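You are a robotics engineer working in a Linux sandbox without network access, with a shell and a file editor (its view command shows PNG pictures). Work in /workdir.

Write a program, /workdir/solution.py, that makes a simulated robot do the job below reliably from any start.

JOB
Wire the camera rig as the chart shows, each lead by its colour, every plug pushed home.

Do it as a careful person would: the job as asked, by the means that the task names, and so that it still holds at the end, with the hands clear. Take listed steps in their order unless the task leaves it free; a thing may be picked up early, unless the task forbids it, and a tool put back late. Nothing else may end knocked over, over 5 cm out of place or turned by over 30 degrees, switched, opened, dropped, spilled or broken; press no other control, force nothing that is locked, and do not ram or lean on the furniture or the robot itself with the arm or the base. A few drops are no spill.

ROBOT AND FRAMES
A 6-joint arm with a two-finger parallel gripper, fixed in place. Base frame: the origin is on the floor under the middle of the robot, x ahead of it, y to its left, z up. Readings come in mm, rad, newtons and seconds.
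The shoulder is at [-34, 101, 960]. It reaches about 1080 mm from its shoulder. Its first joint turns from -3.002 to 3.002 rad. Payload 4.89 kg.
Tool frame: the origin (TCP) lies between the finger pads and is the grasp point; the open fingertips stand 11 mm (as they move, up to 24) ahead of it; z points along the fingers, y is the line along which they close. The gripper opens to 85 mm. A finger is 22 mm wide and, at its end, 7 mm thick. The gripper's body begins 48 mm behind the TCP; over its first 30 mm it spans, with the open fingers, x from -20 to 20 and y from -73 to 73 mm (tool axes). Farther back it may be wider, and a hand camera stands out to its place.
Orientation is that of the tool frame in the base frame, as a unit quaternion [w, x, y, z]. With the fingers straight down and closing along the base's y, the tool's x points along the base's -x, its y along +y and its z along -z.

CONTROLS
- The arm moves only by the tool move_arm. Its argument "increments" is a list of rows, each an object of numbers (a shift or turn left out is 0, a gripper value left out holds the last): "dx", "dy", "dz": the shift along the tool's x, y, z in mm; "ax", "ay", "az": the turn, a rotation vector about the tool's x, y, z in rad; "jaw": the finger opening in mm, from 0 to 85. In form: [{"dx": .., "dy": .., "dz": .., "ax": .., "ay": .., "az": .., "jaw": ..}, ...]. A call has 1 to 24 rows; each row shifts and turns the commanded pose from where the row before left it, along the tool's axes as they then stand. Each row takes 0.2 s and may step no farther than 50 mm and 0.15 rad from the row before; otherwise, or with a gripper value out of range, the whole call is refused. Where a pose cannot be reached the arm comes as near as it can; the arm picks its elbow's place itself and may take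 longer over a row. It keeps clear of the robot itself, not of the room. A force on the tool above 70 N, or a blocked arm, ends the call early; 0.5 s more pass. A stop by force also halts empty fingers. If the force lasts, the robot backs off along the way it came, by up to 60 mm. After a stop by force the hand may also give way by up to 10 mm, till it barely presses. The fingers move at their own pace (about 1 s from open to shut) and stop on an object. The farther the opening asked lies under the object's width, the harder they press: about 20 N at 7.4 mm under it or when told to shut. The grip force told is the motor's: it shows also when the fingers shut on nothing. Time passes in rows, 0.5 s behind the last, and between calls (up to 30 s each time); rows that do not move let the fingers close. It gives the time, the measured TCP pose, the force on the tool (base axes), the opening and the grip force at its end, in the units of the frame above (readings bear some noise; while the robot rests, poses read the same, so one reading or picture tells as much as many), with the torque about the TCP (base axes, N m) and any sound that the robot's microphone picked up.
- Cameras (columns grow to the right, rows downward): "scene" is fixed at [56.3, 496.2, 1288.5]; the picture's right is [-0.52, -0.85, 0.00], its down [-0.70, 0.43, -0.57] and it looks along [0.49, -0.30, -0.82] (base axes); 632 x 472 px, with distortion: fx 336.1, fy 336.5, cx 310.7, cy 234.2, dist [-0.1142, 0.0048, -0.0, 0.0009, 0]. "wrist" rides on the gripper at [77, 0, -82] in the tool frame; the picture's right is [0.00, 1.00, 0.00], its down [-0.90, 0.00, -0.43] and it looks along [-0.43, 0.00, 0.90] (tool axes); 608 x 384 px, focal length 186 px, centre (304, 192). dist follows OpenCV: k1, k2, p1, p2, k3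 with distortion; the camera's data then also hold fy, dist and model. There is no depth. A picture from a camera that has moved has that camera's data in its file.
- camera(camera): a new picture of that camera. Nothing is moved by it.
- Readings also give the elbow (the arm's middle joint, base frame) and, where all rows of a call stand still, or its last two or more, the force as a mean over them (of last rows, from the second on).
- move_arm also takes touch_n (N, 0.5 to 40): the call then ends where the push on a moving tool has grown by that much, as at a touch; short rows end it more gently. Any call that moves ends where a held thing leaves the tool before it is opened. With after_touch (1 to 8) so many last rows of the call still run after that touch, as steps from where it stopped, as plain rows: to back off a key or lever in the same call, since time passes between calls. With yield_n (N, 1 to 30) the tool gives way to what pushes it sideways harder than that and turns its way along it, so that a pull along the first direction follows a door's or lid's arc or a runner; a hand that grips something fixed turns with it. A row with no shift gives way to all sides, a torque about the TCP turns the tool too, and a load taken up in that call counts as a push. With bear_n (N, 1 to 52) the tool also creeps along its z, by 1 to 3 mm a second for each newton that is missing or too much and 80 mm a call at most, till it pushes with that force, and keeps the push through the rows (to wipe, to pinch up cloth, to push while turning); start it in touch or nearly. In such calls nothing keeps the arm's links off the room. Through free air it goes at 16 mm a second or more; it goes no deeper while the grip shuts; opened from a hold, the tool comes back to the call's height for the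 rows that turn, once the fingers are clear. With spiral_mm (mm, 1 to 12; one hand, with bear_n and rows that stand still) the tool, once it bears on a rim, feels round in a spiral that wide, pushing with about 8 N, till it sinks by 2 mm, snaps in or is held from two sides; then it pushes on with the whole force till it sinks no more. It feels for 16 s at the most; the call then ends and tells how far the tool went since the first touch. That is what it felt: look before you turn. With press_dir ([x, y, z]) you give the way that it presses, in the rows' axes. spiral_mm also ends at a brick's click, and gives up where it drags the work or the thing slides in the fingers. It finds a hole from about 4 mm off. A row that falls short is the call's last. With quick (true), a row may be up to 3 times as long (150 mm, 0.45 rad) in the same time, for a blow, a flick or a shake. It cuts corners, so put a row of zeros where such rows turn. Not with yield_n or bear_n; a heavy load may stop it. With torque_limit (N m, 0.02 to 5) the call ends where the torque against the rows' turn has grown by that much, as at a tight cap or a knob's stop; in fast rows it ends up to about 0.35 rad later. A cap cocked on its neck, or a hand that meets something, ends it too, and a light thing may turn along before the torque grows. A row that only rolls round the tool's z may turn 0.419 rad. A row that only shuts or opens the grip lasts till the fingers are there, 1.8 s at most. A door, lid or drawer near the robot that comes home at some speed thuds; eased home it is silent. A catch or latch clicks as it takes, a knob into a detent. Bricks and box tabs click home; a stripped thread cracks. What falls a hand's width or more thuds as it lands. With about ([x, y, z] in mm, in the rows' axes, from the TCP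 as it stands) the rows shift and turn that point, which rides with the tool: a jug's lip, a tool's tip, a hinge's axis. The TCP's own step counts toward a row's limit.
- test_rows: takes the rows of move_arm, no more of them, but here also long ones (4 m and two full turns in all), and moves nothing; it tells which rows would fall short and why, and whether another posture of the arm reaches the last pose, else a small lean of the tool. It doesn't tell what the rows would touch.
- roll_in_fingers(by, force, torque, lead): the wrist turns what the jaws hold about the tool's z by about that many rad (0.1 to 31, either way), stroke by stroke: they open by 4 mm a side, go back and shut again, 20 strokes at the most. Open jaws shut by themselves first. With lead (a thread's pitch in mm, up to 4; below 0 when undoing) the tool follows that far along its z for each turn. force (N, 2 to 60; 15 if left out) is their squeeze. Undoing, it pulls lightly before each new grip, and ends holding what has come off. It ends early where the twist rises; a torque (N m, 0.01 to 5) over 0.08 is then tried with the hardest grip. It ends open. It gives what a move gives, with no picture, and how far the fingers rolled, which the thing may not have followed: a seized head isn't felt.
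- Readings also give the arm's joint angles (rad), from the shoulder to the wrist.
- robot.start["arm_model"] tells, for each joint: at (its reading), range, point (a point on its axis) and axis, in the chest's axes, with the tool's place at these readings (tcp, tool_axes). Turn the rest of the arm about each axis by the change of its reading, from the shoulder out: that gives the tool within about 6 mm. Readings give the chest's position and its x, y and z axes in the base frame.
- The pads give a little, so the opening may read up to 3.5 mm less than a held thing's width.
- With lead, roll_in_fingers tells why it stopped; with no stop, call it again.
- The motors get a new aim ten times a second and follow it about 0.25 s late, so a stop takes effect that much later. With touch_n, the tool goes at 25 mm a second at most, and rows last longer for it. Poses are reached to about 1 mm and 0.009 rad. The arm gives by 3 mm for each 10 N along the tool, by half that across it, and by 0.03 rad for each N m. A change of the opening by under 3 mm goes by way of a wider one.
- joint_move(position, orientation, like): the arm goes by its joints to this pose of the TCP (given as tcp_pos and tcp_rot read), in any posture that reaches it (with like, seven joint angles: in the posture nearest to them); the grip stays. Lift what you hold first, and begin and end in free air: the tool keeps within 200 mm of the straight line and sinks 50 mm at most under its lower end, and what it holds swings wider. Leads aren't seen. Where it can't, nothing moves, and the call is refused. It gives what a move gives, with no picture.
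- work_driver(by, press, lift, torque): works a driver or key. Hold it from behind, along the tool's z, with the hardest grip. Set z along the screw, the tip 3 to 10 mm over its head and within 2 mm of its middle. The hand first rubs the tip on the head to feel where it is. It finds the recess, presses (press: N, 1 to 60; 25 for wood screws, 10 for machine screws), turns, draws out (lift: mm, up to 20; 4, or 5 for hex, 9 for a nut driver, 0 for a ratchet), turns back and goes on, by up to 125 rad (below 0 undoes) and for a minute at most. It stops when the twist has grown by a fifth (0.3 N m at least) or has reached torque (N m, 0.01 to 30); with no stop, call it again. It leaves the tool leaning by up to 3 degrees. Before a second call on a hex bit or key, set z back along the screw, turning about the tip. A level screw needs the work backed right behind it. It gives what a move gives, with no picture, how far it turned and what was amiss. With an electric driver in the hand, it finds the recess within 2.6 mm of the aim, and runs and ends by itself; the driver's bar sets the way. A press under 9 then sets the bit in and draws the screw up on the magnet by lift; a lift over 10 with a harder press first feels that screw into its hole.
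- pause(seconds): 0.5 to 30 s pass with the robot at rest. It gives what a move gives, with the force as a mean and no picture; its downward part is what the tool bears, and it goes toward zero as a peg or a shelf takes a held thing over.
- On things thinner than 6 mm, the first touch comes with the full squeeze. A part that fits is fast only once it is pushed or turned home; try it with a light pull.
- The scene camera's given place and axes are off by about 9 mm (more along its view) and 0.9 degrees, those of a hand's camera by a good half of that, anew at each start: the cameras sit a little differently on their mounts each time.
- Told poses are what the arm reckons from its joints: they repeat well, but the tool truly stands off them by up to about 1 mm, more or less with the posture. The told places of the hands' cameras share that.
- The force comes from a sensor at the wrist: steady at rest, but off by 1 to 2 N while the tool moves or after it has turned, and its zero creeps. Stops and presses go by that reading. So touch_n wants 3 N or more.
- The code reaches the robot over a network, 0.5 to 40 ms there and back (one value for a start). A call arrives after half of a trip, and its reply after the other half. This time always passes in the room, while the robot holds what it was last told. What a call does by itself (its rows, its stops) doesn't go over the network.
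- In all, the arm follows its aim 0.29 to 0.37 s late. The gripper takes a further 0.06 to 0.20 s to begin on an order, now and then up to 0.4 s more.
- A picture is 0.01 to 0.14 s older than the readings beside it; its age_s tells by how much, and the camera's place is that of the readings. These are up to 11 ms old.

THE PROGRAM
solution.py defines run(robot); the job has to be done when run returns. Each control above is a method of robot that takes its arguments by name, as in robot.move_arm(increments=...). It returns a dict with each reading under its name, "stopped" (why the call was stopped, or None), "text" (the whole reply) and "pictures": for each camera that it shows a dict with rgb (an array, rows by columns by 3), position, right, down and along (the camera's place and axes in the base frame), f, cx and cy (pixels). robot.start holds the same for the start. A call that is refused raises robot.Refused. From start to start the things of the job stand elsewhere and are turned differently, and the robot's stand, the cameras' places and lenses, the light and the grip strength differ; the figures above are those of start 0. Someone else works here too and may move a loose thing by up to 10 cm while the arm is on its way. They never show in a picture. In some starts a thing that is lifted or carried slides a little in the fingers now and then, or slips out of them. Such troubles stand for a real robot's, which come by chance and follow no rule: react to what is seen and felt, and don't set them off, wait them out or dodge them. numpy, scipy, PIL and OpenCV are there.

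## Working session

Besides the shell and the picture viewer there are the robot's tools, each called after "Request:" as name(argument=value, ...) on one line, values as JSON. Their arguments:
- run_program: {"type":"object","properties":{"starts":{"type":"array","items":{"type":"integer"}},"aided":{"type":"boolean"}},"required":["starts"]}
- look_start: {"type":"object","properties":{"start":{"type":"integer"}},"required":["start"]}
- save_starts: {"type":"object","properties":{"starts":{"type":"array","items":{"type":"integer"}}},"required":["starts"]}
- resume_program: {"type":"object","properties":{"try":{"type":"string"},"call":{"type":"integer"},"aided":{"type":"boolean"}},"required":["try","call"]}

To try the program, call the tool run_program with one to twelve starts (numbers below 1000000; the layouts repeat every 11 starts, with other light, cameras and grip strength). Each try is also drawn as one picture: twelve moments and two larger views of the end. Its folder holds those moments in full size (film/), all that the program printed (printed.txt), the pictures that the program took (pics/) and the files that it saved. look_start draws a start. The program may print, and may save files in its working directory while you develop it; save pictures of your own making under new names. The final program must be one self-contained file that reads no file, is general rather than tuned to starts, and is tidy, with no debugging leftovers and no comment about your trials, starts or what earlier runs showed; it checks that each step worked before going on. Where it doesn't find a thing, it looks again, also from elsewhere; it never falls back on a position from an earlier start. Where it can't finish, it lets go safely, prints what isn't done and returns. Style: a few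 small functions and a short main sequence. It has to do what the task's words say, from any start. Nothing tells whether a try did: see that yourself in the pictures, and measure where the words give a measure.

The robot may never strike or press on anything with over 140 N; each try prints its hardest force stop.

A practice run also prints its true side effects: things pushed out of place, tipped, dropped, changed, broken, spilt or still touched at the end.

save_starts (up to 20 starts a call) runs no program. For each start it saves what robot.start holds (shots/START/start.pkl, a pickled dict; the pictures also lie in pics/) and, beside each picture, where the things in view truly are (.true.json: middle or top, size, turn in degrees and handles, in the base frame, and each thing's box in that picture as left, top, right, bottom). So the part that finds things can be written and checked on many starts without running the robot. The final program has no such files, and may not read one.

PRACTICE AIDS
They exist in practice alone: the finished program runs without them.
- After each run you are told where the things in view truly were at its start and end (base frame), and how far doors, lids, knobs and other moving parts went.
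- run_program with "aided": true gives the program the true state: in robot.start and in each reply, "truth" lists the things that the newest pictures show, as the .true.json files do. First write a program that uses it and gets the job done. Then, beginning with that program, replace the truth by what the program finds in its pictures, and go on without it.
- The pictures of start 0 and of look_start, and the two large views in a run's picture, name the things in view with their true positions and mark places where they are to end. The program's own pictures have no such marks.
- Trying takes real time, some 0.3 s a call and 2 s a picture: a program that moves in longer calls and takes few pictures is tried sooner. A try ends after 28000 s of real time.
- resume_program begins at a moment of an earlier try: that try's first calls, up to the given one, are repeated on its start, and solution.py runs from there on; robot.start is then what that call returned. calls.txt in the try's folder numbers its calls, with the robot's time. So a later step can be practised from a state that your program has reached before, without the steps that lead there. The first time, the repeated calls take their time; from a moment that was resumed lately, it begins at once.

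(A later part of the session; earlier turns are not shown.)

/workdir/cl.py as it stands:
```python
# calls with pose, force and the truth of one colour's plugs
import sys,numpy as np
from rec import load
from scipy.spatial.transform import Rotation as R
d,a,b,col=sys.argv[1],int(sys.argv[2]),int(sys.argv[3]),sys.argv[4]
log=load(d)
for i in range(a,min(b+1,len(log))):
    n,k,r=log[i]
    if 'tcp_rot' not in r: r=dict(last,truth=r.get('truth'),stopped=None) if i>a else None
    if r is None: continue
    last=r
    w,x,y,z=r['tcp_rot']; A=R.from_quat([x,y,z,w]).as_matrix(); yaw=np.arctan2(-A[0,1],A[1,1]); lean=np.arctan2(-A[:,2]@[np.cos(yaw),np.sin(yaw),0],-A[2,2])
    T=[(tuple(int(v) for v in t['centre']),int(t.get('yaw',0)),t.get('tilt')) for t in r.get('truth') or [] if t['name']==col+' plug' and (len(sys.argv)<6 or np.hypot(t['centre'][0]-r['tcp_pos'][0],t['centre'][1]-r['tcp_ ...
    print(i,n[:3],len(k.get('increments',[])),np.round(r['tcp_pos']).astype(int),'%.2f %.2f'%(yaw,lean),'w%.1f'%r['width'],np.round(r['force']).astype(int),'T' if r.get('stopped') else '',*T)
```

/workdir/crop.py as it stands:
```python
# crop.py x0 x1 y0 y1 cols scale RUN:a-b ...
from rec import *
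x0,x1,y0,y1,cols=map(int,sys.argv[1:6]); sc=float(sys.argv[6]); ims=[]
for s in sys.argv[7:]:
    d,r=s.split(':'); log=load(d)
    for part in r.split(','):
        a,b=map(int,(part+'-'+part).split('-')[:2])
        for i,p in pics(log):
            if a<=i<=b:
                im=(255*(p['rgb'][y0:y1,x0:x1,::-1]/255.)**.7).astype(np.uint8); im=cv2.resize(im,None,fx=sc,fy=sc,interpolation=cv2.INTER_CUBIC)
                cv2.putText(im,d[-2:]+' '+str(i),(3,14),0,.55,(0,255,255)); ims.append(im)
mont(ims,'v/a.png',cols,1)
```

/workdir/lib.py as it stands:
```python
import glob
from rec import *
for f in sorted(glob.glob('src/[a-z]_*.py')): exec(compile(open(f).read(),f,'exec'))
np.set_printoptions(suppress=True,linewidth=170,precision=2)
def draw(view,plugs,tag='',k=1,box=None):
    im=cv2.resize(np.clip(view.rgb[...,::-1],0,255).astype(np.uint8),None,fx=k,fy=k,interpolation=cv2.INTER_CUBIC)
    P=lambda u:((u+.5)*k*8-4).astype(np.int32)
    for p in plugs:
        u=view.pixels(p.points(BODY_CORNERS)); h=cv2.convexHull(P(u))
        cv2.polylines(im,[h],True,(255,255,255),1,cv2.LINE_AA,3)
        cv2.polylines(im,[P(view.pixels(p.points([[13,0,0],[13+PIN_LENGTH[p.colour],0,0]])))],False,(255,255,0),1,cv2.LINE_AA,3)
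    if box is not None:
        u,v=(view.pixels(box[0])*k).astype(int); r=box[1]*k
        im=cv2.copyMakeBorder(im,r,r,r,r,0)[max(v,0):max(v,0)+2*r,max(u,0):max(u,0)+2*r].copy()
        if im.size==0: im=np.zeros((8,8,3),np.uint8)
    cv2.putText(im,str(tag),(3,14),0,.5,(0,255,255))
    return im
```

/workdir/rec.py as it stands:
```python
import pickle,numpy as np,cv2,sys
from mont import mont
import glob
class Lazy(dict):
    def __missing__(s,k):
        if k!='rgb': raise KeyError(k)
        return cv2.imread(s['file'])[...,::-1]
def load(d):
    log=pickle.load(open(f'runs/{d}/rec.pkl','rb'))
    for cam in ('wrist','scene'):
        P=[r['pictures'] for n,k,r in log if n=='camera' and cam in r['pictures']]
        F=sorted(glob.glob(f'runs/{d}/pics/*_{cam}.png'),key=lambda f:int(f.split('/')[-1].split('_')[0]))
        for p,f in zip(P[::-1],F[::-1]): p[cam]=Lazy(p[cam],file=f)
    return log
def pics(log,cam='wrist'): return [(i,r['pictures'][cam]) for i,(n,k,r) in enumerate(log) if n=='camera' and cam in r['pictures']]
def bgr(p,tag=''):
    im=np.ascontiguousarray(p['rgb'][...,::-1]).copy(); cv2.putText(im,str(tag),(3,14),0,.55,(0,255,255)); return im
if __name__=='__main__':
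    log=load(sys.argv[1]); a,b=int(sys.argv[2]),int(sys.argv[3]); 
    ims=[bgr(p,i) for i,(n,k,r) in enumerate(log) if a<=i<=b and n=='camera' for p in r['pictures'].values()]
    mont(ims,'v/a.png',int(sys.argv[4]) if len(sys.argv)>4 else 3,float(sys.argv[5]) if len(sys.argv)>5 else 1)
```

```bash
cd /workdir && python3 replay.py 021_start26:2,3,8,9,10,12,13,14; python3 cl.py 021_start26 440 478 green | cut -c1-170;  python3 cl.py 021_start26 580 600 green | cut -c1-170
```

```text
440 mov 5 [ 678 -180  866] 0.00 0.00 w31.7 [ 0  0 -1]  ((745, -355, 490), 35, 1) ((658, -215, 754), 23, 55)
441 mov 7 [675 -97 970] 0.00 0.15 w22.8 [ 0 -1  0]  ((747, -356, 490), 35, 1) ((658, -215, 754), 23, 55)
442 mov 2 [675 -97 970] 0.00 0.15 w85.1 [ 0 -1  0]  ((747, -356, 490), 35, 1) ((658, -215, 754), 23, 55)
443 cam 0 [675 -97 970] 0.00 0.15 w85.1 [ 0 -1  0]  ((747, -356, 490), 35, 1) ((658, -215, 754), 23, 55)
444 mov 5 [676 -97 971] 0.00 -0.35 w85.1 [ 1  0 -1]  ((747, -356, 490), 35, 1) ((658, -215, 754), 23, 55)
445 cam 0 [676 -97 971] 0.00 -0.35 w85.1 [ 1  0 -1]  ((747, -356, 490), 35, 1) ((658, -215, 754), 23, 55)
446 mov 8 [674 203 970] -0.00 0.00 w85.1 [ 0 -1  0]  ((747, -356, 490), 35, 1) ((658, -215, 754), 23, 55)
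447 cam 0 [674 203 970] -0.00 0.00 w85.1 [ 0 -1  0]  ((747, -356, 490), 35, 1) ((658, -215, 754), 23, 55)
448 mov 8 [675 503 970] 0.00 -0.35 w85.1 [ 0  0 -1]  ((747, -356, 490), 35, 1) ((658, -215, 754), 23, 55)
449 cam 0 [675 503 970] 0.00 -0.35 w85.1 [ 0  0 -1]  ((747, -356, 490), 35, 1) ((658, -215, 754), 23, 55)
450 mov 5 [675 502 970] 0.00 0.15 w85.1 [ 0 -1  0]  ((747, -356, 490), 35, 1) ((658, -215, 754), 23, 55)
451 cam 0 [675 502 970] 0.00 0.15 w85.1 [ 0 -1  0]  ((747, -356, 490), 35, 1) ((658, -215, 754), 23, 55)
452 mov 24 [ 628 -291  801] -1.12 0.00 w23.1 [ 1 -1  0]  ((747, -356, 490), 35, 1) ((658, -215, 754), 23, 55)
453 cam 0 [ 628 -291  801] -1.12 0.00 w23.1 [ 1 -1  0]  ((747, -356, 490), 35, 1) ((658, -215, 754), 23, 55)
454 mov 6 [ 737 -238  801] -1.12 0.00 w23.1 [ 1 -2  0]  ((747, -356, 490), 35, 1) ((658, -215, 754), 23, 55)
455 cam 0 [ 737 -238  801] -1.12 0.00 w23.1 [ 1 -2  0]  ((747, -356, 490), 35, 1) ((658, -215, 754), 23, 55)
456 mov 5 [ 658 -217  802] -1.17 0.00 w23.1 [ 1 -2  0]  ((747, -356, 490), 35, 1) ((658, -215, 754), 23, 55)
457 cam 0 [ 658 -217  802] -1.17 0.00 w23.1 [ 1 -2  0]  ((747, -356, 490), 35, 1) ((658, -215, 754), 23, 55)
458 mov 1 [ 658 -216  787] -1.18 0.00 w23.1 [ 1 -2  0]  ((747, -356, 490), 35, 1) ((658, -215, 754), 23, 55)
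459 mov 4 [ 658 -217  772] -1.18 0.00 w23.1 [0 0 0]  ((747, -356, 490), 35, 1) ((658, -215, 754), 23, 55)
460 mov 1 [ 658 -217  772] -1.18 0.00 w13.9 [0 0 0]  ((747, -356, 490), 35, 1) ((657, -215, 754), 22, 55)
461 cam 0 [ 658 -217  772] -1.18 0.00 w13.9 [0 0 0]  ((747, -356, 490), 35, 1) ((657, -215, 754), 22, 55)
462 mov 14 [ 659 -227  771] -1.18 0.63 w13.9 [ 1 -1  0]  ((728, -367, 472), 19, 4) ((654, -215, 758), 22, 91)
463 mov 3 [ 659 -227  766] -1.18 0.63 w13.9 [0 0 1] T ((721, -370, 472), 17, 2) ((654, -215, 753), 22, 91)
464 mov 1 [ 659 -227  766] -1.18 0.63 w17.5 [-1  0  0]  ((717, -369, 464), 24, 1) ((658, -223, 753), 14, 63)
465 mov 8 [ 662 -234  765] -1.18 1.05 w17.5 [1 0 0]  ((714, -370, 443), 21, 3) ((662, -236, 752), 13, 64)
466 mov 2 [ 662 -234  764] -1.18 1.05 w17.5 [0 0 0]  ((708, -370, 434), 19, 1) ((666, -246, 752), 10, 65)
467 mov 1 [ 662 -234  764] -1.18 1.05 w0.0 [ 0 -1  0]  ((662, -350, 338), 36, 8) ((679, -330, 754), 20, 121)
468 cam 0 [ 662 -234  764] -1.18 1.05 w0.0 [ 0 -1  0]  ((662, -349, 338), 35, 8) ((679, -330, 754), 20, 121)
469 mov 1 [ 662 -234  764] -1.18 1.05 w26.7 [0 0 0]  ((679, -357, 334), 34, 2) ((679, -330, 754), 21, 121)
470 mov 5 [ 671 -254  832] -1.18 1.05 w26.7 [ 0  0 -1]  ((681, -357, 332), 34, 0) ((680, -332, 756), 23, 128)
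471 mov 17 [675 -98 970] 0.00 0.16 w22.8 [-2  1  1]  ((681, -357, 332), 34, 0) ((680, -332, 756), 23, 128)
472 mov 2 [676 -97 970] 0.00 0.16 w85.1 [-2  1  0]  ((681, -357, 332), 34, 0) ((680, -332, 756), 23, 128)
473 cam 0 [676 -97 970] 0.00 0.16 w85.1 [-2  1  0]  ((681, -357, 332), 34, 0) ((680, -332, 756), 23, 128)
474 mov 5 [674 -97 969] 0.00 -0.35 w84.8 [-2  2  0]  ((681, -357, 332), 34, 0) ((680, -332, 756), 23, 128)
475 cam 0 [674 -97 969] 0.00 -0.35 w84.8 [-2  2  0]  ((681, -357, 332), 34, 0) ((680, -332, 756), 23, 128)
476 mov 8 [674 203 971] 0.00 0.00 w84.8 [-1  2  0]  ((681, -357, 332), 34, 0) ((680, -332, 756), 23, 128)
477 cam 0 [674 203 971] 0.00 0.00 w84.8 [-1  2  0]  ((681, -357, 332), 34, 0) ((680, -332, 756), 23, 128)
478 mov 8 [676 503 970] 0.01 -0.34 w84.8 [-2  2  0]  ((681, -357, 332), 34, 0) ((680, -332, 756), 23, 128)
580 mov 6 [ 758 -351  801] -1.02 0.00 w23.1 [ 1 -2  1]  ((681, -357, 332), 34, 0) ((680, -332, 756), 23, 128)
581 cam 0 [ 758 -351  801] -1.02 0.00 w23.1 [ 1 -2  1]  ((681, -357, 332), 34, 0) ((680, -332, 756), 23, 128)
582 mov 6 [ 680 -335  805] -1.36 0.00 w23.1 [ 2 -3  1]  ((681, -357, 332), 34, 0) ((680, -332, 756), 23, 128)
583 cam 0 [ 680 -335  805] -1.36 0.00 w23.1 [ 2 -3  1]  ((681, -357, 332), 34, 0) ((680, -332, 756), 23, 128)
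584 mov 2 [ 680 -340  782] -1.37 -0.00 w23.1 [ 2 -3  1]  ((681, -357, 332), 34, 0) ((680, -332, 756), 23, 128)
585 mov 4 [ 681 -340  767] -1.37 -0.00 w23.1 [0 1 0]  ((681, -357, 332), 34, 0) ((680, -332, 756), 23, 128)
586 mov 1 [ 681 -340  767] -1.37 -0.00 w14.5 [0 0 1]  ((684, -358, 334), 23, 1) ((680, -331, 755), 10, 123)
587 cam 0 [ 681 -340  767] -1.37 -0.00 w14.5 [0 0 1]  ((684, -358, 334), 23, 1) ((680, -331, 755), 10, 123)
588 mov 1 [ 681 -340  767] -1.37 -0.00 w24.8 [0 0 1]  ((685, -357, 331), 25, 1) ((683, -333, 757), 15, 130)
589 mov 3 [ 682 -346  766] -1.37 -0.00 w24.8 [0 1 0]  ((685, -357, 331), 25, 1) ((683, -333, 757), 15, 130)
590 mov 1 [ 682 -346  766] -1.37 -0.00 w13.9 [0 0 0]  ((687, -356, 332), 22, 0) ((679, -333, 757), 10, 130)
591 cam 0 [ 682 -346  766] -1.37 -0.00 w13.9 [0 0 0]  ((687, -356, 332), 22, 0) ((679, -333, 757), 10, 130)
592 mov 16 [ 674 -246  775] -1.36 -0.71 w13.9 [0 0 0]  ((693, -365, 429), 9, 2) ((673, -243, 760), 12, 88)
593 mov 3 [ 674 -245  766] -1.36 -0.71 w13.9 [0 0 3]  ((694, -371, 430), 4, 1) ((674, -241, 750), 12, 87)
594 mov 1 [ 674 -245  766] -1.35 -0.71 w17.5 [-1  0  4]  ((695, -371, 426), 13, 0) ((675, -247, 752), 3, 69)
595 mov 24 [ 683 -282  766] -1.36 0.98 w17.5 [ 1 -1  0]  ((760, -599, 7), -26, 90) ((362, -533, 7), 33, 89)
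596 mov 1 [ 682 -283  765] -1.36 1.05 w17.5 [0 0 0]  ((760, -599, 7), -26, 90) ((362, -533, 7), 33, 89)
597 mov 2 [ 683 -282  764] -1.36 1.05 w17.5 [0 0 0]  ((760, -599, 7), -26, 90) ((362, -533, 7), 33, 89)
598 mov 1 [ 683 -282  764] -1.36 1.05 w0.0 [0 0 0]  ((760, -599, 7), -26, 90) ((362, -533, 7), 33, 89)
599 cam 0 [ 683 -282  764] -1.36 1.05 w0.0 [0 0 0]  ((760, -599, 7), -26, 90) ((362, -533, 7), 33, 89)
600 mov 1 [ 683 -282  764] -1.36 1.05 w26.7 [0 0 0]  ((760, -599, 7), -26, 90) ((362, -533, 7), 33, 89)
```

View /workdir/v/a.png

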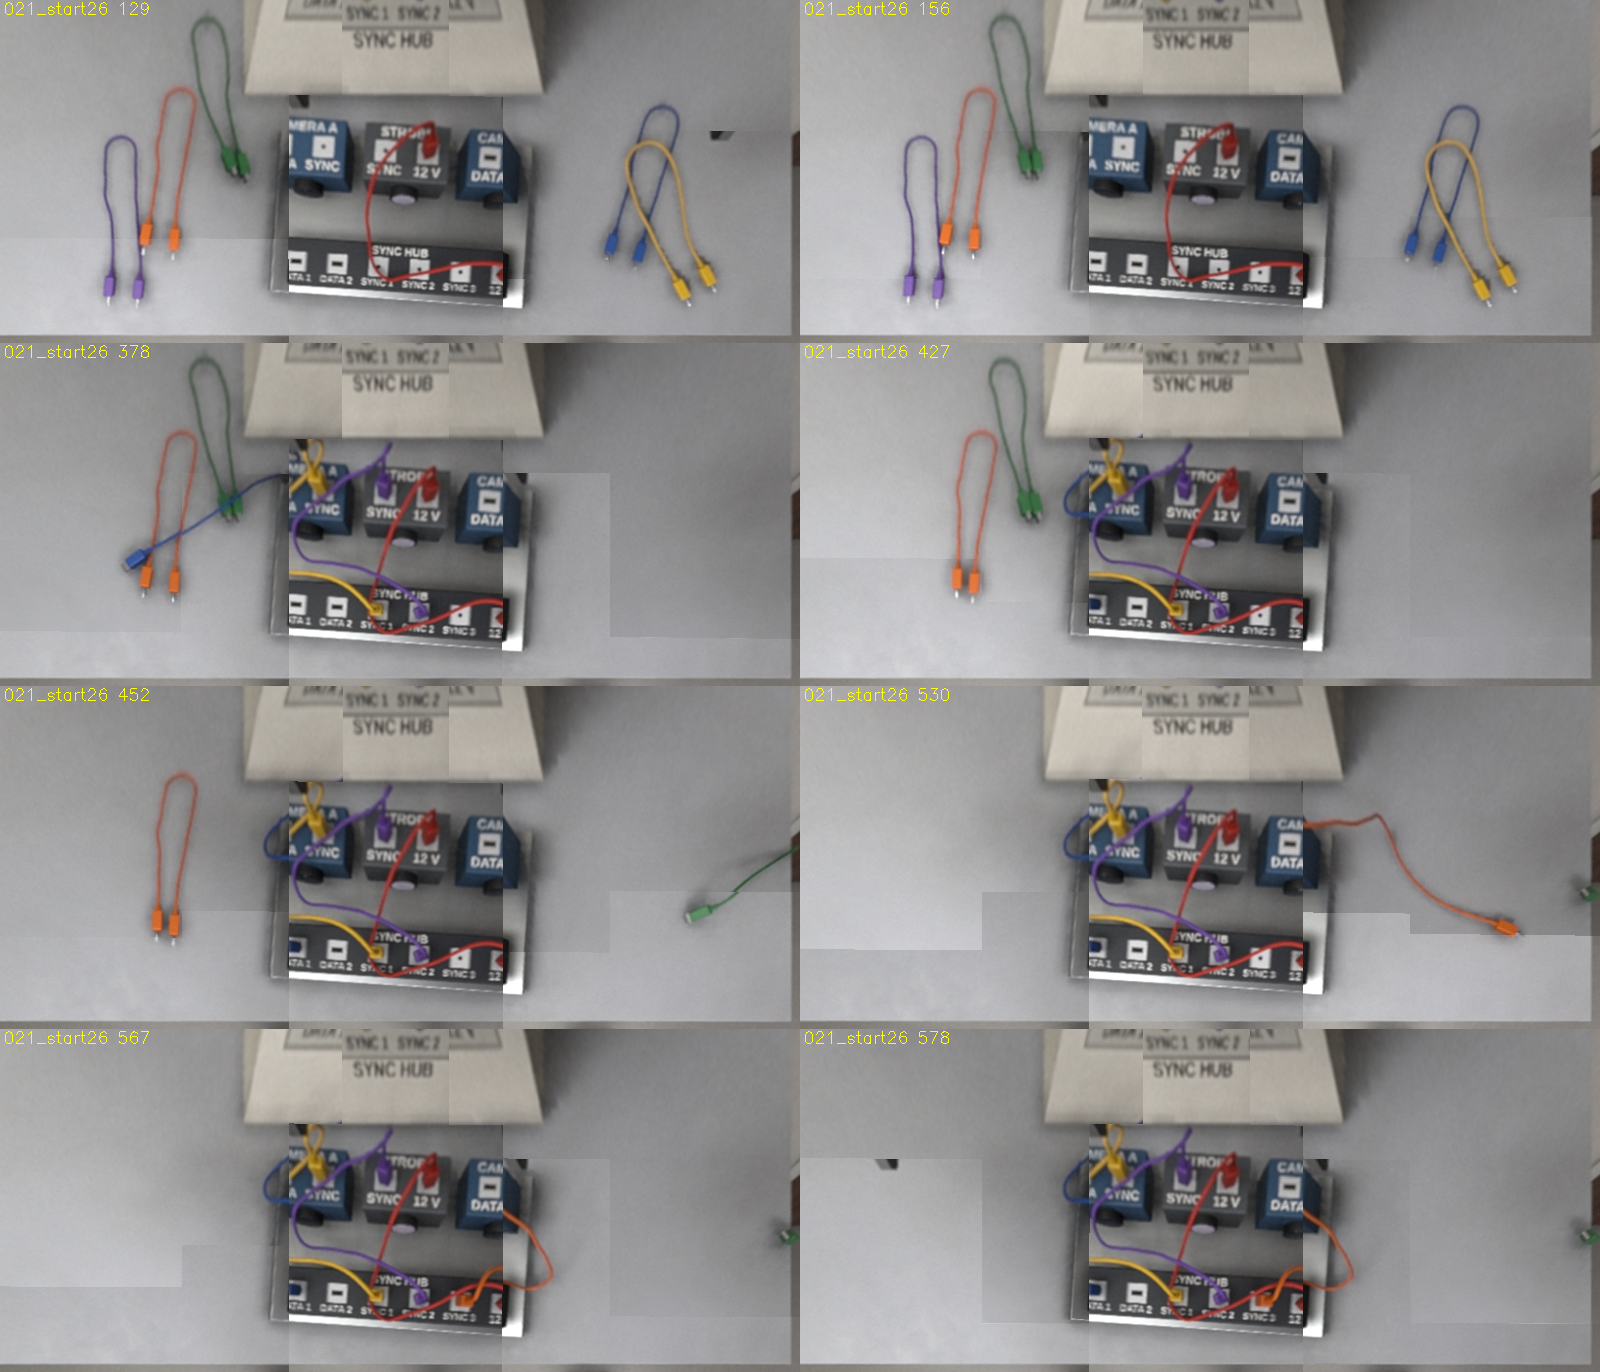

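```bash
cd /workdir && python3 cl.py 021_start36 203 214 purple 60 | cut -c1-150; python3 cl.py 021_start33 173 181 yellow 60| cut -c1-150; python3 cl.py 021_start33 376 384 red 60| cut -c1-150; python3 cl.py 021_start29 668 696 blue 60| cut -c1-150; python3 cl.py 021_start26 427 440 green| cut -c1-150;  python3 crop.py 204 404 130 330 6 1.5 021_start29:483-497,509-520,575-590 021_start36:503-518 021_start26:129-144
```

```text
203 mov 6 [678  65 830] 0.00 -0.64 w14.1 [1 0 2] T ((697, 66, 809), -90, 0)
204 mov 4 [678  52 834] 0.00 -0.64 w14.1 [0 1 0]  ((696, 52, 813), -90, 0)
205 mov 24 [689  32 831] 0.00 -0.64 w14.1 [ 0  0 -1]  ((707, 32, 811), -90, 0)
206 mov 11 [679  52 831] 0.00 -0.64 w14.1 [1 1 0]  ((698, 52, 811), -90, 0)
207 cam 0 [679  52 831] 0.00 -0.64 w14.1 [1 1 0]  ((698, 52, 811), -90, 0)
208 mov 3 [678  52 816] 0.00 -0.70 w14.1 [1 0 2] T ((698, 52, 797), -90, 3)
209 mov 1 [678  52 816] 0.00 -0.70 w17.9 [1 0 0]  ((699, 51, 798), -87, 2)
210 mov 1 [678  52 816] 0.00 -0.70 w17.9 [1 0 0]  ((699, 51, 798), -87, 2)
211 mov 1 [678  51 816] 0.00 -0.70 w14.1 [ 1 -1  0]  ((699, 52, 798), -89, 2)
212 mov 4 [679  51 836] 0.00 -0.70 w14.1 [ 1  0 -1]  ((700, 52, 818), -89, 2)
213 mov 5 [679  51 886] 0.00 -0.70 w14.1 [ 1  0 -1]  ((700, 52, 868), -89, 2)
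214 mov 6 [678  52 861] 0.00 -0.70 w14.1 [1 0 0]  ((700, 52, 843), -89, 2)
173 mov 24 [528 267 828] -0.10 -0.77 w14.0 [0 0 0]  ((547, 265, 810), -6, 3)
174 mov 11 [520 288 829] -0.10 -0.77 w14.0 [1 1 0]  ((540, 286, 811), -6, 3)
175 cam 0 [520 288 829] -0.10 -0.77 w14.0 [1 1 0]  ((540, 286, 811), -6, 3)
176 mov 3 [517 288 814] -0.09 -0.84 w14.0 [2 1 1] T ((538, 287, 797), -6, 7)
177 mov 1 [517 288 813] -0.09 -0.84 w17.6 [ 0 -1  1]  ((540, 287, 797), -4, 0)
178 mov 1 [517 289 814] -0.09 -0.84 w17.6 [ 0 -1  0]  ((540, 287, 797), -4, 0)
179 mov 1 [517 289 814] -0.09 -0.84 w14.0 [ 0 -1  0]  ((540, 287, 797), -4, 0)
180 mov 4 [518 289 833] -0.09 -0.85 w14.0 [0 0 0]  ((540, 287, 816), -4, 0)
181 mov 5 [517 288 883] -0.09 -0.85 w14.0 [ 0  1 -1]  ((540, 286, 866), -4, 0)
376 mov 24 [525 133 820] -0.49 -0.65 w14.0 [ 0 -1 -1] 
377 mov 9 [508 146 820] -0.49 -0.65 w14.0 [0 0 1] 
378 cam 0 [508 146 820] -0.49 -0.65 w14.0 [0 0 1] 
379 mov 3 [508 147 810] -0.48 -0.68 w14.0 [1 0 2] T
380 mov 1 [508 147 810] -0.48 -0.68 w17.6 [0 0 0] 
381 mov 1 [508 147 813] -0.48 -0.68 w17.6 [-1  1  0] 
382 mov 1 [508 147 813] -0.48 -0.68 w14.0 [-1  1  1] 
383 mov 4 [508 147 833] -0.48 -0.68 w14.0 [ 0  0 -1] 
384 mov 5 [508 147 884] -0.48 -0.68 w14.0 [ 0  0 -1] 
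668 mov 6 [632 340 821] -1.59 -0.77 w13.9 [1 0 1] T ((631, 322, 808), 88, 9)
669 mov 2 [620 355 831] -1.59 -0.77 w13.9 [ 1  0 -1]  ((618, 337, 817), 88, 9)
670 mov 6 [619 354 824] -1.59 -0.77 w13.9 [0 0 1] T ((618, 337, 811), 88, 9)
671 mov 4 [619 340 825] -1.59 -0.77 w13.9 [-1  1  1]  ((618, 322, 812), 88, 9)
672 mov 24 [629 321 823] -1.59 -0.77 w13.9 [0 0 0]  ((628, 303, 809), 88, 9)
673 mov 11 [618 340 822] -1.59 -0.77 w13.9 [ 1  0 -1]  ((617, 322, 809), 88, 9)
674 cam 0 [618 340 822] -1.59 -0.77 w13.9 [ 1  0 -1]  ((617, 322, 809), 88, 9)
675 mov 3 [621 340 812] -1.59 -0.87 w13.9 [0 0 1] T ((620, 320, 800), 88, 3)
676 mov 1 [621 340 812] -1.59 -0.87 w17.1 [ 0  0 -1]  ((620, 322, 801), 88, 3)
677 mov 1 [621 339 813] -1.60 -0.87 w16.7 [0 0 0]  ((620, 322, 801), 88, 3)
678 mov 1 [621 340 813] -1.60 -0.87 w14.3 [-2  0  0]  ((620, 322, 801), 87, 3)
679 mov 4 [621 340 833] -1.59 -0.87 w13.9 [ 1  0 -1]  ((620, 322, 821), 87, 3)
680 mov 5 [621 339 883] -1.59 -0.87 w13.9 [ 1  0 -1]  ((620, 322, 871), 87, 3)
681 mov 5 [619 340 854] -1.59 -0.87 w13.9 [ 1  0 -1]  ((618, 323, 841), 88, 3)
682 cam 0 [619 340 854] -1.59 -0.87 w13.9 [ 1  0 -1]  ((618, 323, 841), 88, 3)
683 mov 2 [632 339 832] -1.59 -0.87 w13.9 [ 0 -1 -1]  ((631, 322, 820), 88, 3)
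684 mov 6 [633 340 820] -1.59 -0.87 w13.9 [1 1 0] T ((632, 322, 807), 88, 3)
685 mov 2 [618 353 832] -1.59 -0.87 w13.9 [1 0 0]  ((617, 335, 820), 88, 3)
686 mov 6 [619 355 823] -1.59 -0.87 w13.9 [-1  0  2] T ((618, 337, 810), 88, 3)
687 mov 4 [619 339 824] -1.59 -0.87 w13.9 [-1  0  0]  ((618, 321, 812), 88, 3)
688 mov 24 [579 347 820] -1.59 -0.87 w13.9 [0 0 0]  ((578, 330, 808), 88, 3)
689 mov 24 [645 370 821] -1.59 -0.87 w13.9 [0 0 0]  ((644, 353, 809), 88, 3)
690 mov 7 [618 340 822] -1.59 -0.87 w13.9 [0 1 0]  ((618, 322, 809), 88, 3)
691 cam 0 [618 340 822] -1.59 -0.87 w13.9 [0 1 0]  ((618, 322, 809), 88, 3)
692 mov 3 [620 340 810] -1.58 -0.89 w13.9 [0 1 3] T ((619, 322, 798), 89, 3)
693 mov 1 [620 340 809] -1.58 -0.89 w22.9 [0 0 1]  ((619, 322, 798), 89, 2)
694 mov 5 [620 359 881] -1.58 -0.88 w22.9 [0 0 0]  ((619, 322, 798), 89, 2)
695 mov 19 [692 494 971] -0.00 0.15 w22.9 [ 5 -3 -1] 
696 mov 2 [692 494 970] -0.00 0.15 w85.2 [ 5 -3 -1] 
427 mov 18 [823 450 838] 1.23 0.00 w23.1 [0 0 1]  ((747, 433, 747), 166, 90) ((748, 448, 747), -66, 90)
428 cam 0 [823 450 838] 1.23 0.00 w23.1 [0 0 1]  ((747, 433, 747), 166, 90) ((748, 448, 747), -66, 90)
429 mov 10 [769 516 850] 0.53 -0.45 w23.1 [1 0 0]  ((747, 433, 747), 166, 90) ((748, 448, 747), -66, 90)
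430 cam 0 [769 516 850] 0.53 -0.45 w23.1 [1 0 0]  ((747, 433, 747), 166, 90) ((748, 448, 747), -66, 90)
431 mov 8 [786 458 793] 0.35 0.00 w20.1 [ 1 -1  1]  ((747, 433, 747), 166, 90) ((748, 448, 747), -66, 90)
432 mov 7 [787 458 768] 0.35 0.00 w20.1 [-1  0  2] T ((748, 433, 750), -167, 101) ((748, 448, 747), -59, 90)
433 mov 1 [787 458 768] 0.35 0.00 w20.1 [0 0 1]  ((748, 433, 749), -167, 100) ((748, 448, 747), -60, 90)
434 mov 1 [787 458 769] 0.35 0.00 w2.6 [0 0 0]  ((751, 427, 749), -143, 98) ((749, 446, 747), -72, 90)
435 mov 24 [ 694  424 1227] 0.27 -0.40 w2.6 [-1  0 -2]  ((756, 451, 828), 116, 5) ((668, 419, 1188), 93, 62)
436 mov 24 [ 635   22 1330] 0.01 -0.40 w2.6 [ 0  1 -2]  ((671, 22, 922), 103, 1) ((609, 24, 1291), 78, 59)
437 mov 24 [ 795 -180  989] 0.00 -0.40 w2.6 [ 0  0 -1]  ((818, -367, 642), 102, 4) ((770, -179, 947), 61, 52)
438 mov 11 [ 678 -180  786] 0.00 0.00 w2.6 [1 0 0]  ((792, -367, 550), 31, 6) ((640, -179, 754), 67, 71)
439 mov 1 [ 678 -180  786] 0.00 0.00 w31.7 [ 0 -1  0]  ((729, -350, 492), 35, 6) ((658, -214, 754), 23, 54)
440 mov 5 [ 678 -180  866] 0.00 0.00 w31.7 [ 0  0 -1]  ((745, -355, 490), 35, 1) ((658, -215, 754), 23, 55)
```

View /workdir/v/a.png

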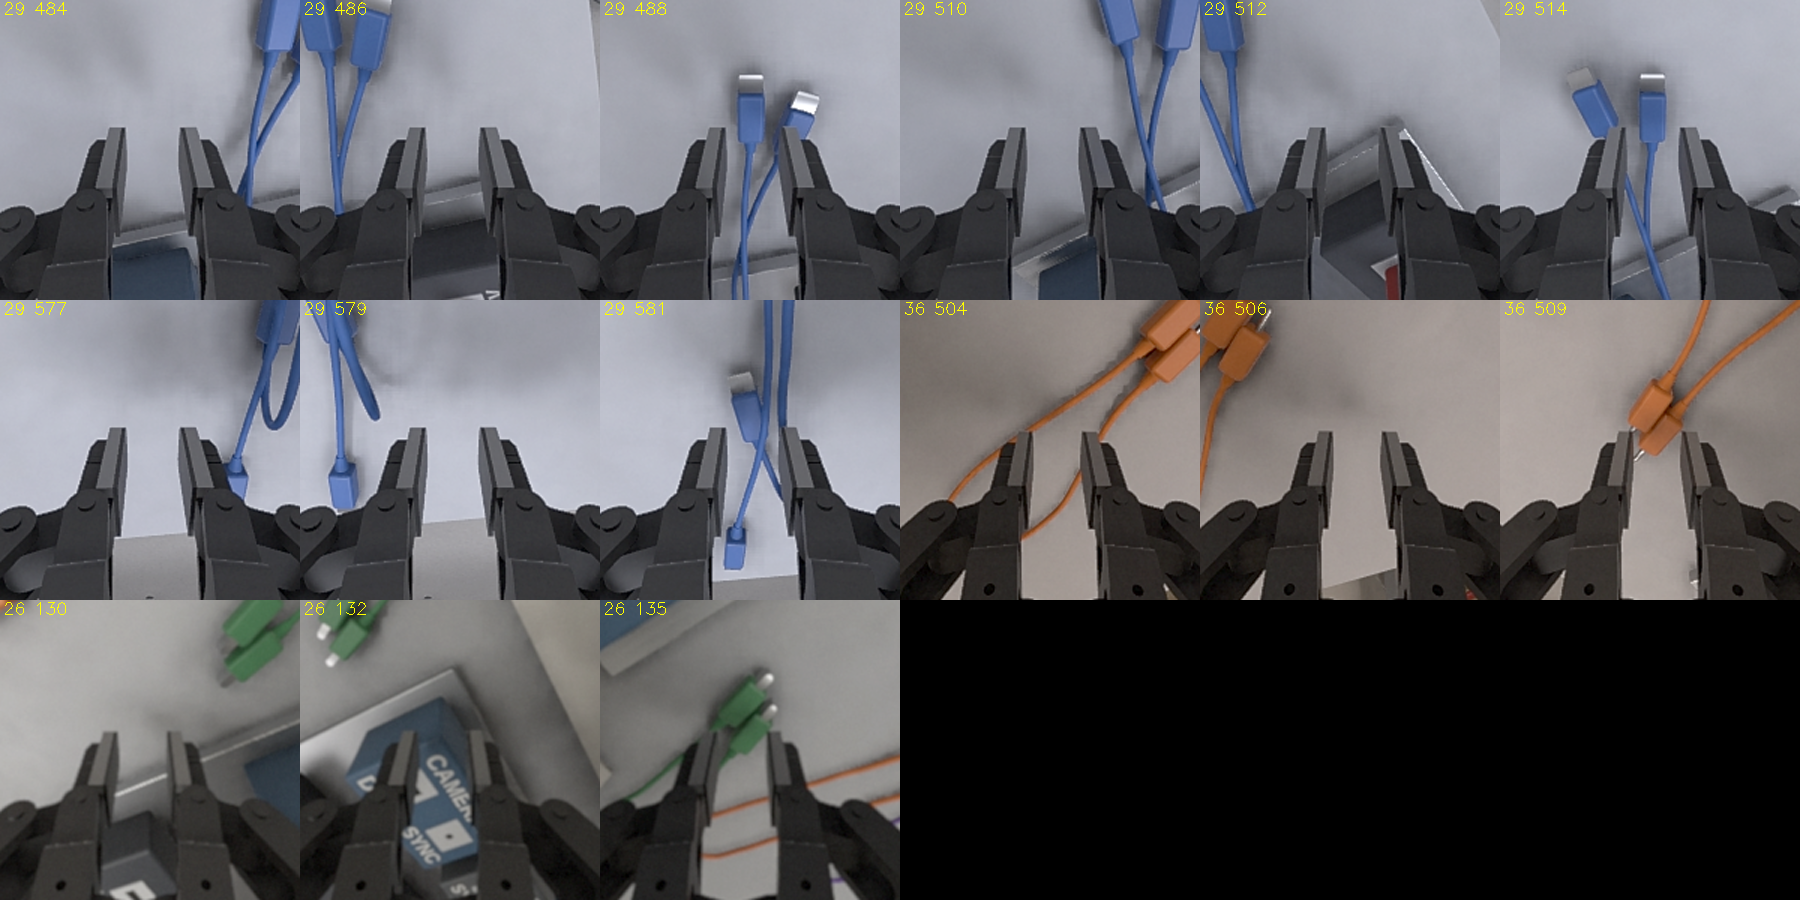

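```bash
cd /workdir; wc -l src/*.py; cat src/a_head.py src/b_arm.py
```

```text
   56 src/a_head.py
  113 src/b_arm.py
  116 src/c_rig.py
  128 src/d_scene.py
   28 src/dev.py
  242 src/e_plugs.py
  300 src/f_plan.py
  484 src/g_do.py
 1467 total
"""Wire the camera rig as its chart shows.

Lengths are in mm, angles in rad.  A tool pose is (x, y, z, yaw, lean): at yaw 0 the hand
camera is on the robot's side, and a positive lean tips the hand away from its camera.
"""
from contextlib import suppress

import cv2
import numpy as np
from scipy.ndimage import map_coordinates
from scipy.optimize import least_squares
from scipy.spatial import cKDTree
from scipy.spatial.transform import Rotation

UP = np.array([0.0, 0.0, 1.0])
SHOULDER = np.array([60.0, 0.0, 960.0])
FINGER_REACH, FINGER_HALF = 24.0, 11.0
WIDE, AJAR = 85.0, 23.0
STEPS = 45

# The rig, from the middle of the hub's top: x towards the devices, y to the left.
SOCKETS = np.array([[0, y, 0] for y in (125, 75, 25, -25, -75, -125)]
                   + [[130, y, 20.2] for y in (142, 94, 24, -24, -94, -142)], float)
SQUARE = 23.7
HUB_HEIGHT = 44.0
RIG_BOXES = np.array([[[-44, -182, -50], [178, 182, -37]],     # plate
                      [[-30, -159, -50], [30, 159, 0]],        # hub
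                      [[99, -48, -50], [162, 48, 20]],         # strobe
                      [[99, 69, -50], [162, 167, 20]],         # cameras
                      [[99, -167, -50], [162, -69, 20]],
                      [[82, -140, -30], [99, 140, 10]]], float)  # lenses
TABLE_DEPTH, TABLE_HALF = 550, 550
CHART_FOOT, CHART_HALF, CHART_TOP, CHART_LEAN = 330, 212, 265, 0.53

HUES = {"red": (-15, 11), "orange": (11, 33), "yellow": (33, 65),
        "green": (95, 165), "blue": (203, 240), "purple": (245, 295)}
BLADED = ("blue", "green")
PIN_LENGTH = {"red": 9, "orange": 14, "yellow": 14, "green": 9, "blue": 9, "purple": 14}
PIN_SPAN = {"red": 3.2, "orange": 2.2, "yellow": 2.2, "green": 6.5, "blue": 6.5, "purple": 2.2}


def turn(x=0.0, y=0.0, z=0.0):
    return Rotation.from_rotvec([x, y, z]).as_matrix()


def wrap(angle):
    return (angle + np.pi) % (2 * np.pi) - np.pi


def flat(angle):
    return np.array([np.cos(angle), np.sin(angle), 0.0])


def tool_axes(pose):
    return turn(z=pose[3]) @ turn(y=pose[4]) @ np.diag([-1.0, 1.0, -1.0])


# ---------------------------------------------------------------- the arm and its camera

class View:
    """A picture with the true place and axes of the camera that took it."""

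    def __init__(self, picture, mount):
        self.rgb = picture["rgb"].astype(np.float32)
        self.f = picture["f"]
        self.middle = np.array([picture["cx"], picture["cy"]]) - 0.5
        self.told = (np.array(picture["position"]),
                     np.column_stack([picture["right"], picture["down"], picture["along"]]))
        self.remount(mount)

    def remount(self, mount):
        place, axes = self.told
        self.place, self.axes = place + axes @ mount[:3], axes @ turn(*mount[3:6])

    def pixels(self, points):
        d = (np.asarray(points) - self.place) @ self.axes
        return d[..., :2] / np.maximum(d[..., 2:], 1.0) * self.f + self.middle

    def rays(self, pixels):
        d = (np.asarray(pixels, float) - self.middle) / self.f
        return np.concatenate([d, np.ones_like(d[..., :1])], -1) @ self.axes.T

    def on_level(self, pixels, z):
        d = self.rays(pixels)
        return self.place + d * (z - self.place[2]) / d[..., 2:]


def sample(image, pixels, outside=0.0):
    return map_coordinates(image, [pixels[..., 1], pixels[..., 0]], order=1, cval=outside)


class Mishap(Exception):
    """The arm was stopped, or what it held has left the fingers."""


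class Arm:
    """Moves the tool through poses and keeps the newest readings."""

    def __init__(self, robot):
        self.robot = robot
        self.mount, self.aim = np.zeros(6), np.eye(3)
        self.read(robot.start)

    def read(self, reply):
        w, x, y, z = reply["tcp_rot"]
        self.reply, self.width, self.stop = reply, reply["width"], reply.get("stopped") or ""
        self.place = np.array(reply["tcp_pos"], float)
        self.axes = Rotation.from_quat([x, y, z, w]).as_matrix()
        self.short = "out of reach" in reply.get("text", "")
        if self.short or "measured" in self.stop or np.abs(self.axes - self.aim).max() > 0.04:
            self.aim = self.axes
        side = self.aim[:, 1]
        yaw = np.arctan2(-side[0], side[1])
        lean = np.arctan2(-self.aim[:, 2] @ flat(yaw), -self.aim[2, 2])
        about = reply["joint angles"][0] - reply["joint angles"][6]
        self.pose = np.array([*self.place, about + wrap(yaw - about), lean])

    def rows(self, poses):
        rows, place = [], self.place
        for pose in poses:
            goal = tool_axes(pose)
            change = [*(self.aim.T @ (pose[:3] - place)), *Rotation.from_matrix(self.aim.T @ goal).as_rotvec()]
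            rows.append(dict(zip(("dx", "dy", "dz", "ax", "ay", "az"), map(float, change))))
            place, self.aim = pose[:3], goal
        return rows

    def move(self, *poses, step=46.0, jaw=None, rest=0, **options):
        """Go through the poses, as near as the arm reaches, and rest for so many rows; False at a touch."""
        poses, shortfalls = [*poses, *poses[-1:] * rest], 0
        while poses and shortfalls < 8:
            poses = between([self.pose, *poses], step)
            rows = self.rows(poses[:24])
            if jaw is not None:
                rows[0]["jaw"] = jaw
            self.read(self.robot.move_arm(increments=rows, **options))
            if "as much as was asked" in self.stop:
                return False
            if self.stop:
                raise Mishap(self.stop)
            shortfalls += self.short
            done = np.argmin([stride(pose - self.pose) for pose in poses[:24]]) + 2 if self.short else 24
            poses = poses[done:]
        return True

    def jaw(self, opening):
        self.read(self.robot.move_arm(increments=[{"jaw": opening}]))

    def feel_in(self):
        """Bear straight down, feel round for a hole and push into it."""
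        self.read(self.robot.move_arm(increments=[{"dx": 0.0}] * 3, bear_n=22, spiral_mm=5,
                                      press_dir=(-self.axes[2]).tolist()))

    def look(self):
        return View(self.robot.camera(camera="wrist")["pictures"]["wrist"], self.mount)


def stride(change):
    """The length of a change of pose, with 0.0028 rad counting as a mm."""
    return max(np.linalg.norm(change[:3]), np.linalg.norm(change[3:]) / 0.0028)


def between(poses, step):
    """The poses after the first, filled in to steps of that length."""
    filled = []
    for a, b in zip(poses, poses[1:]):
        change = np.asarray(b, float) - a
        count = max(1, int(np.ceil(stride(change) / step - 0.05)))
        filled += [a + change * (k + 1) / count for k in range(count)]
    return filled
```

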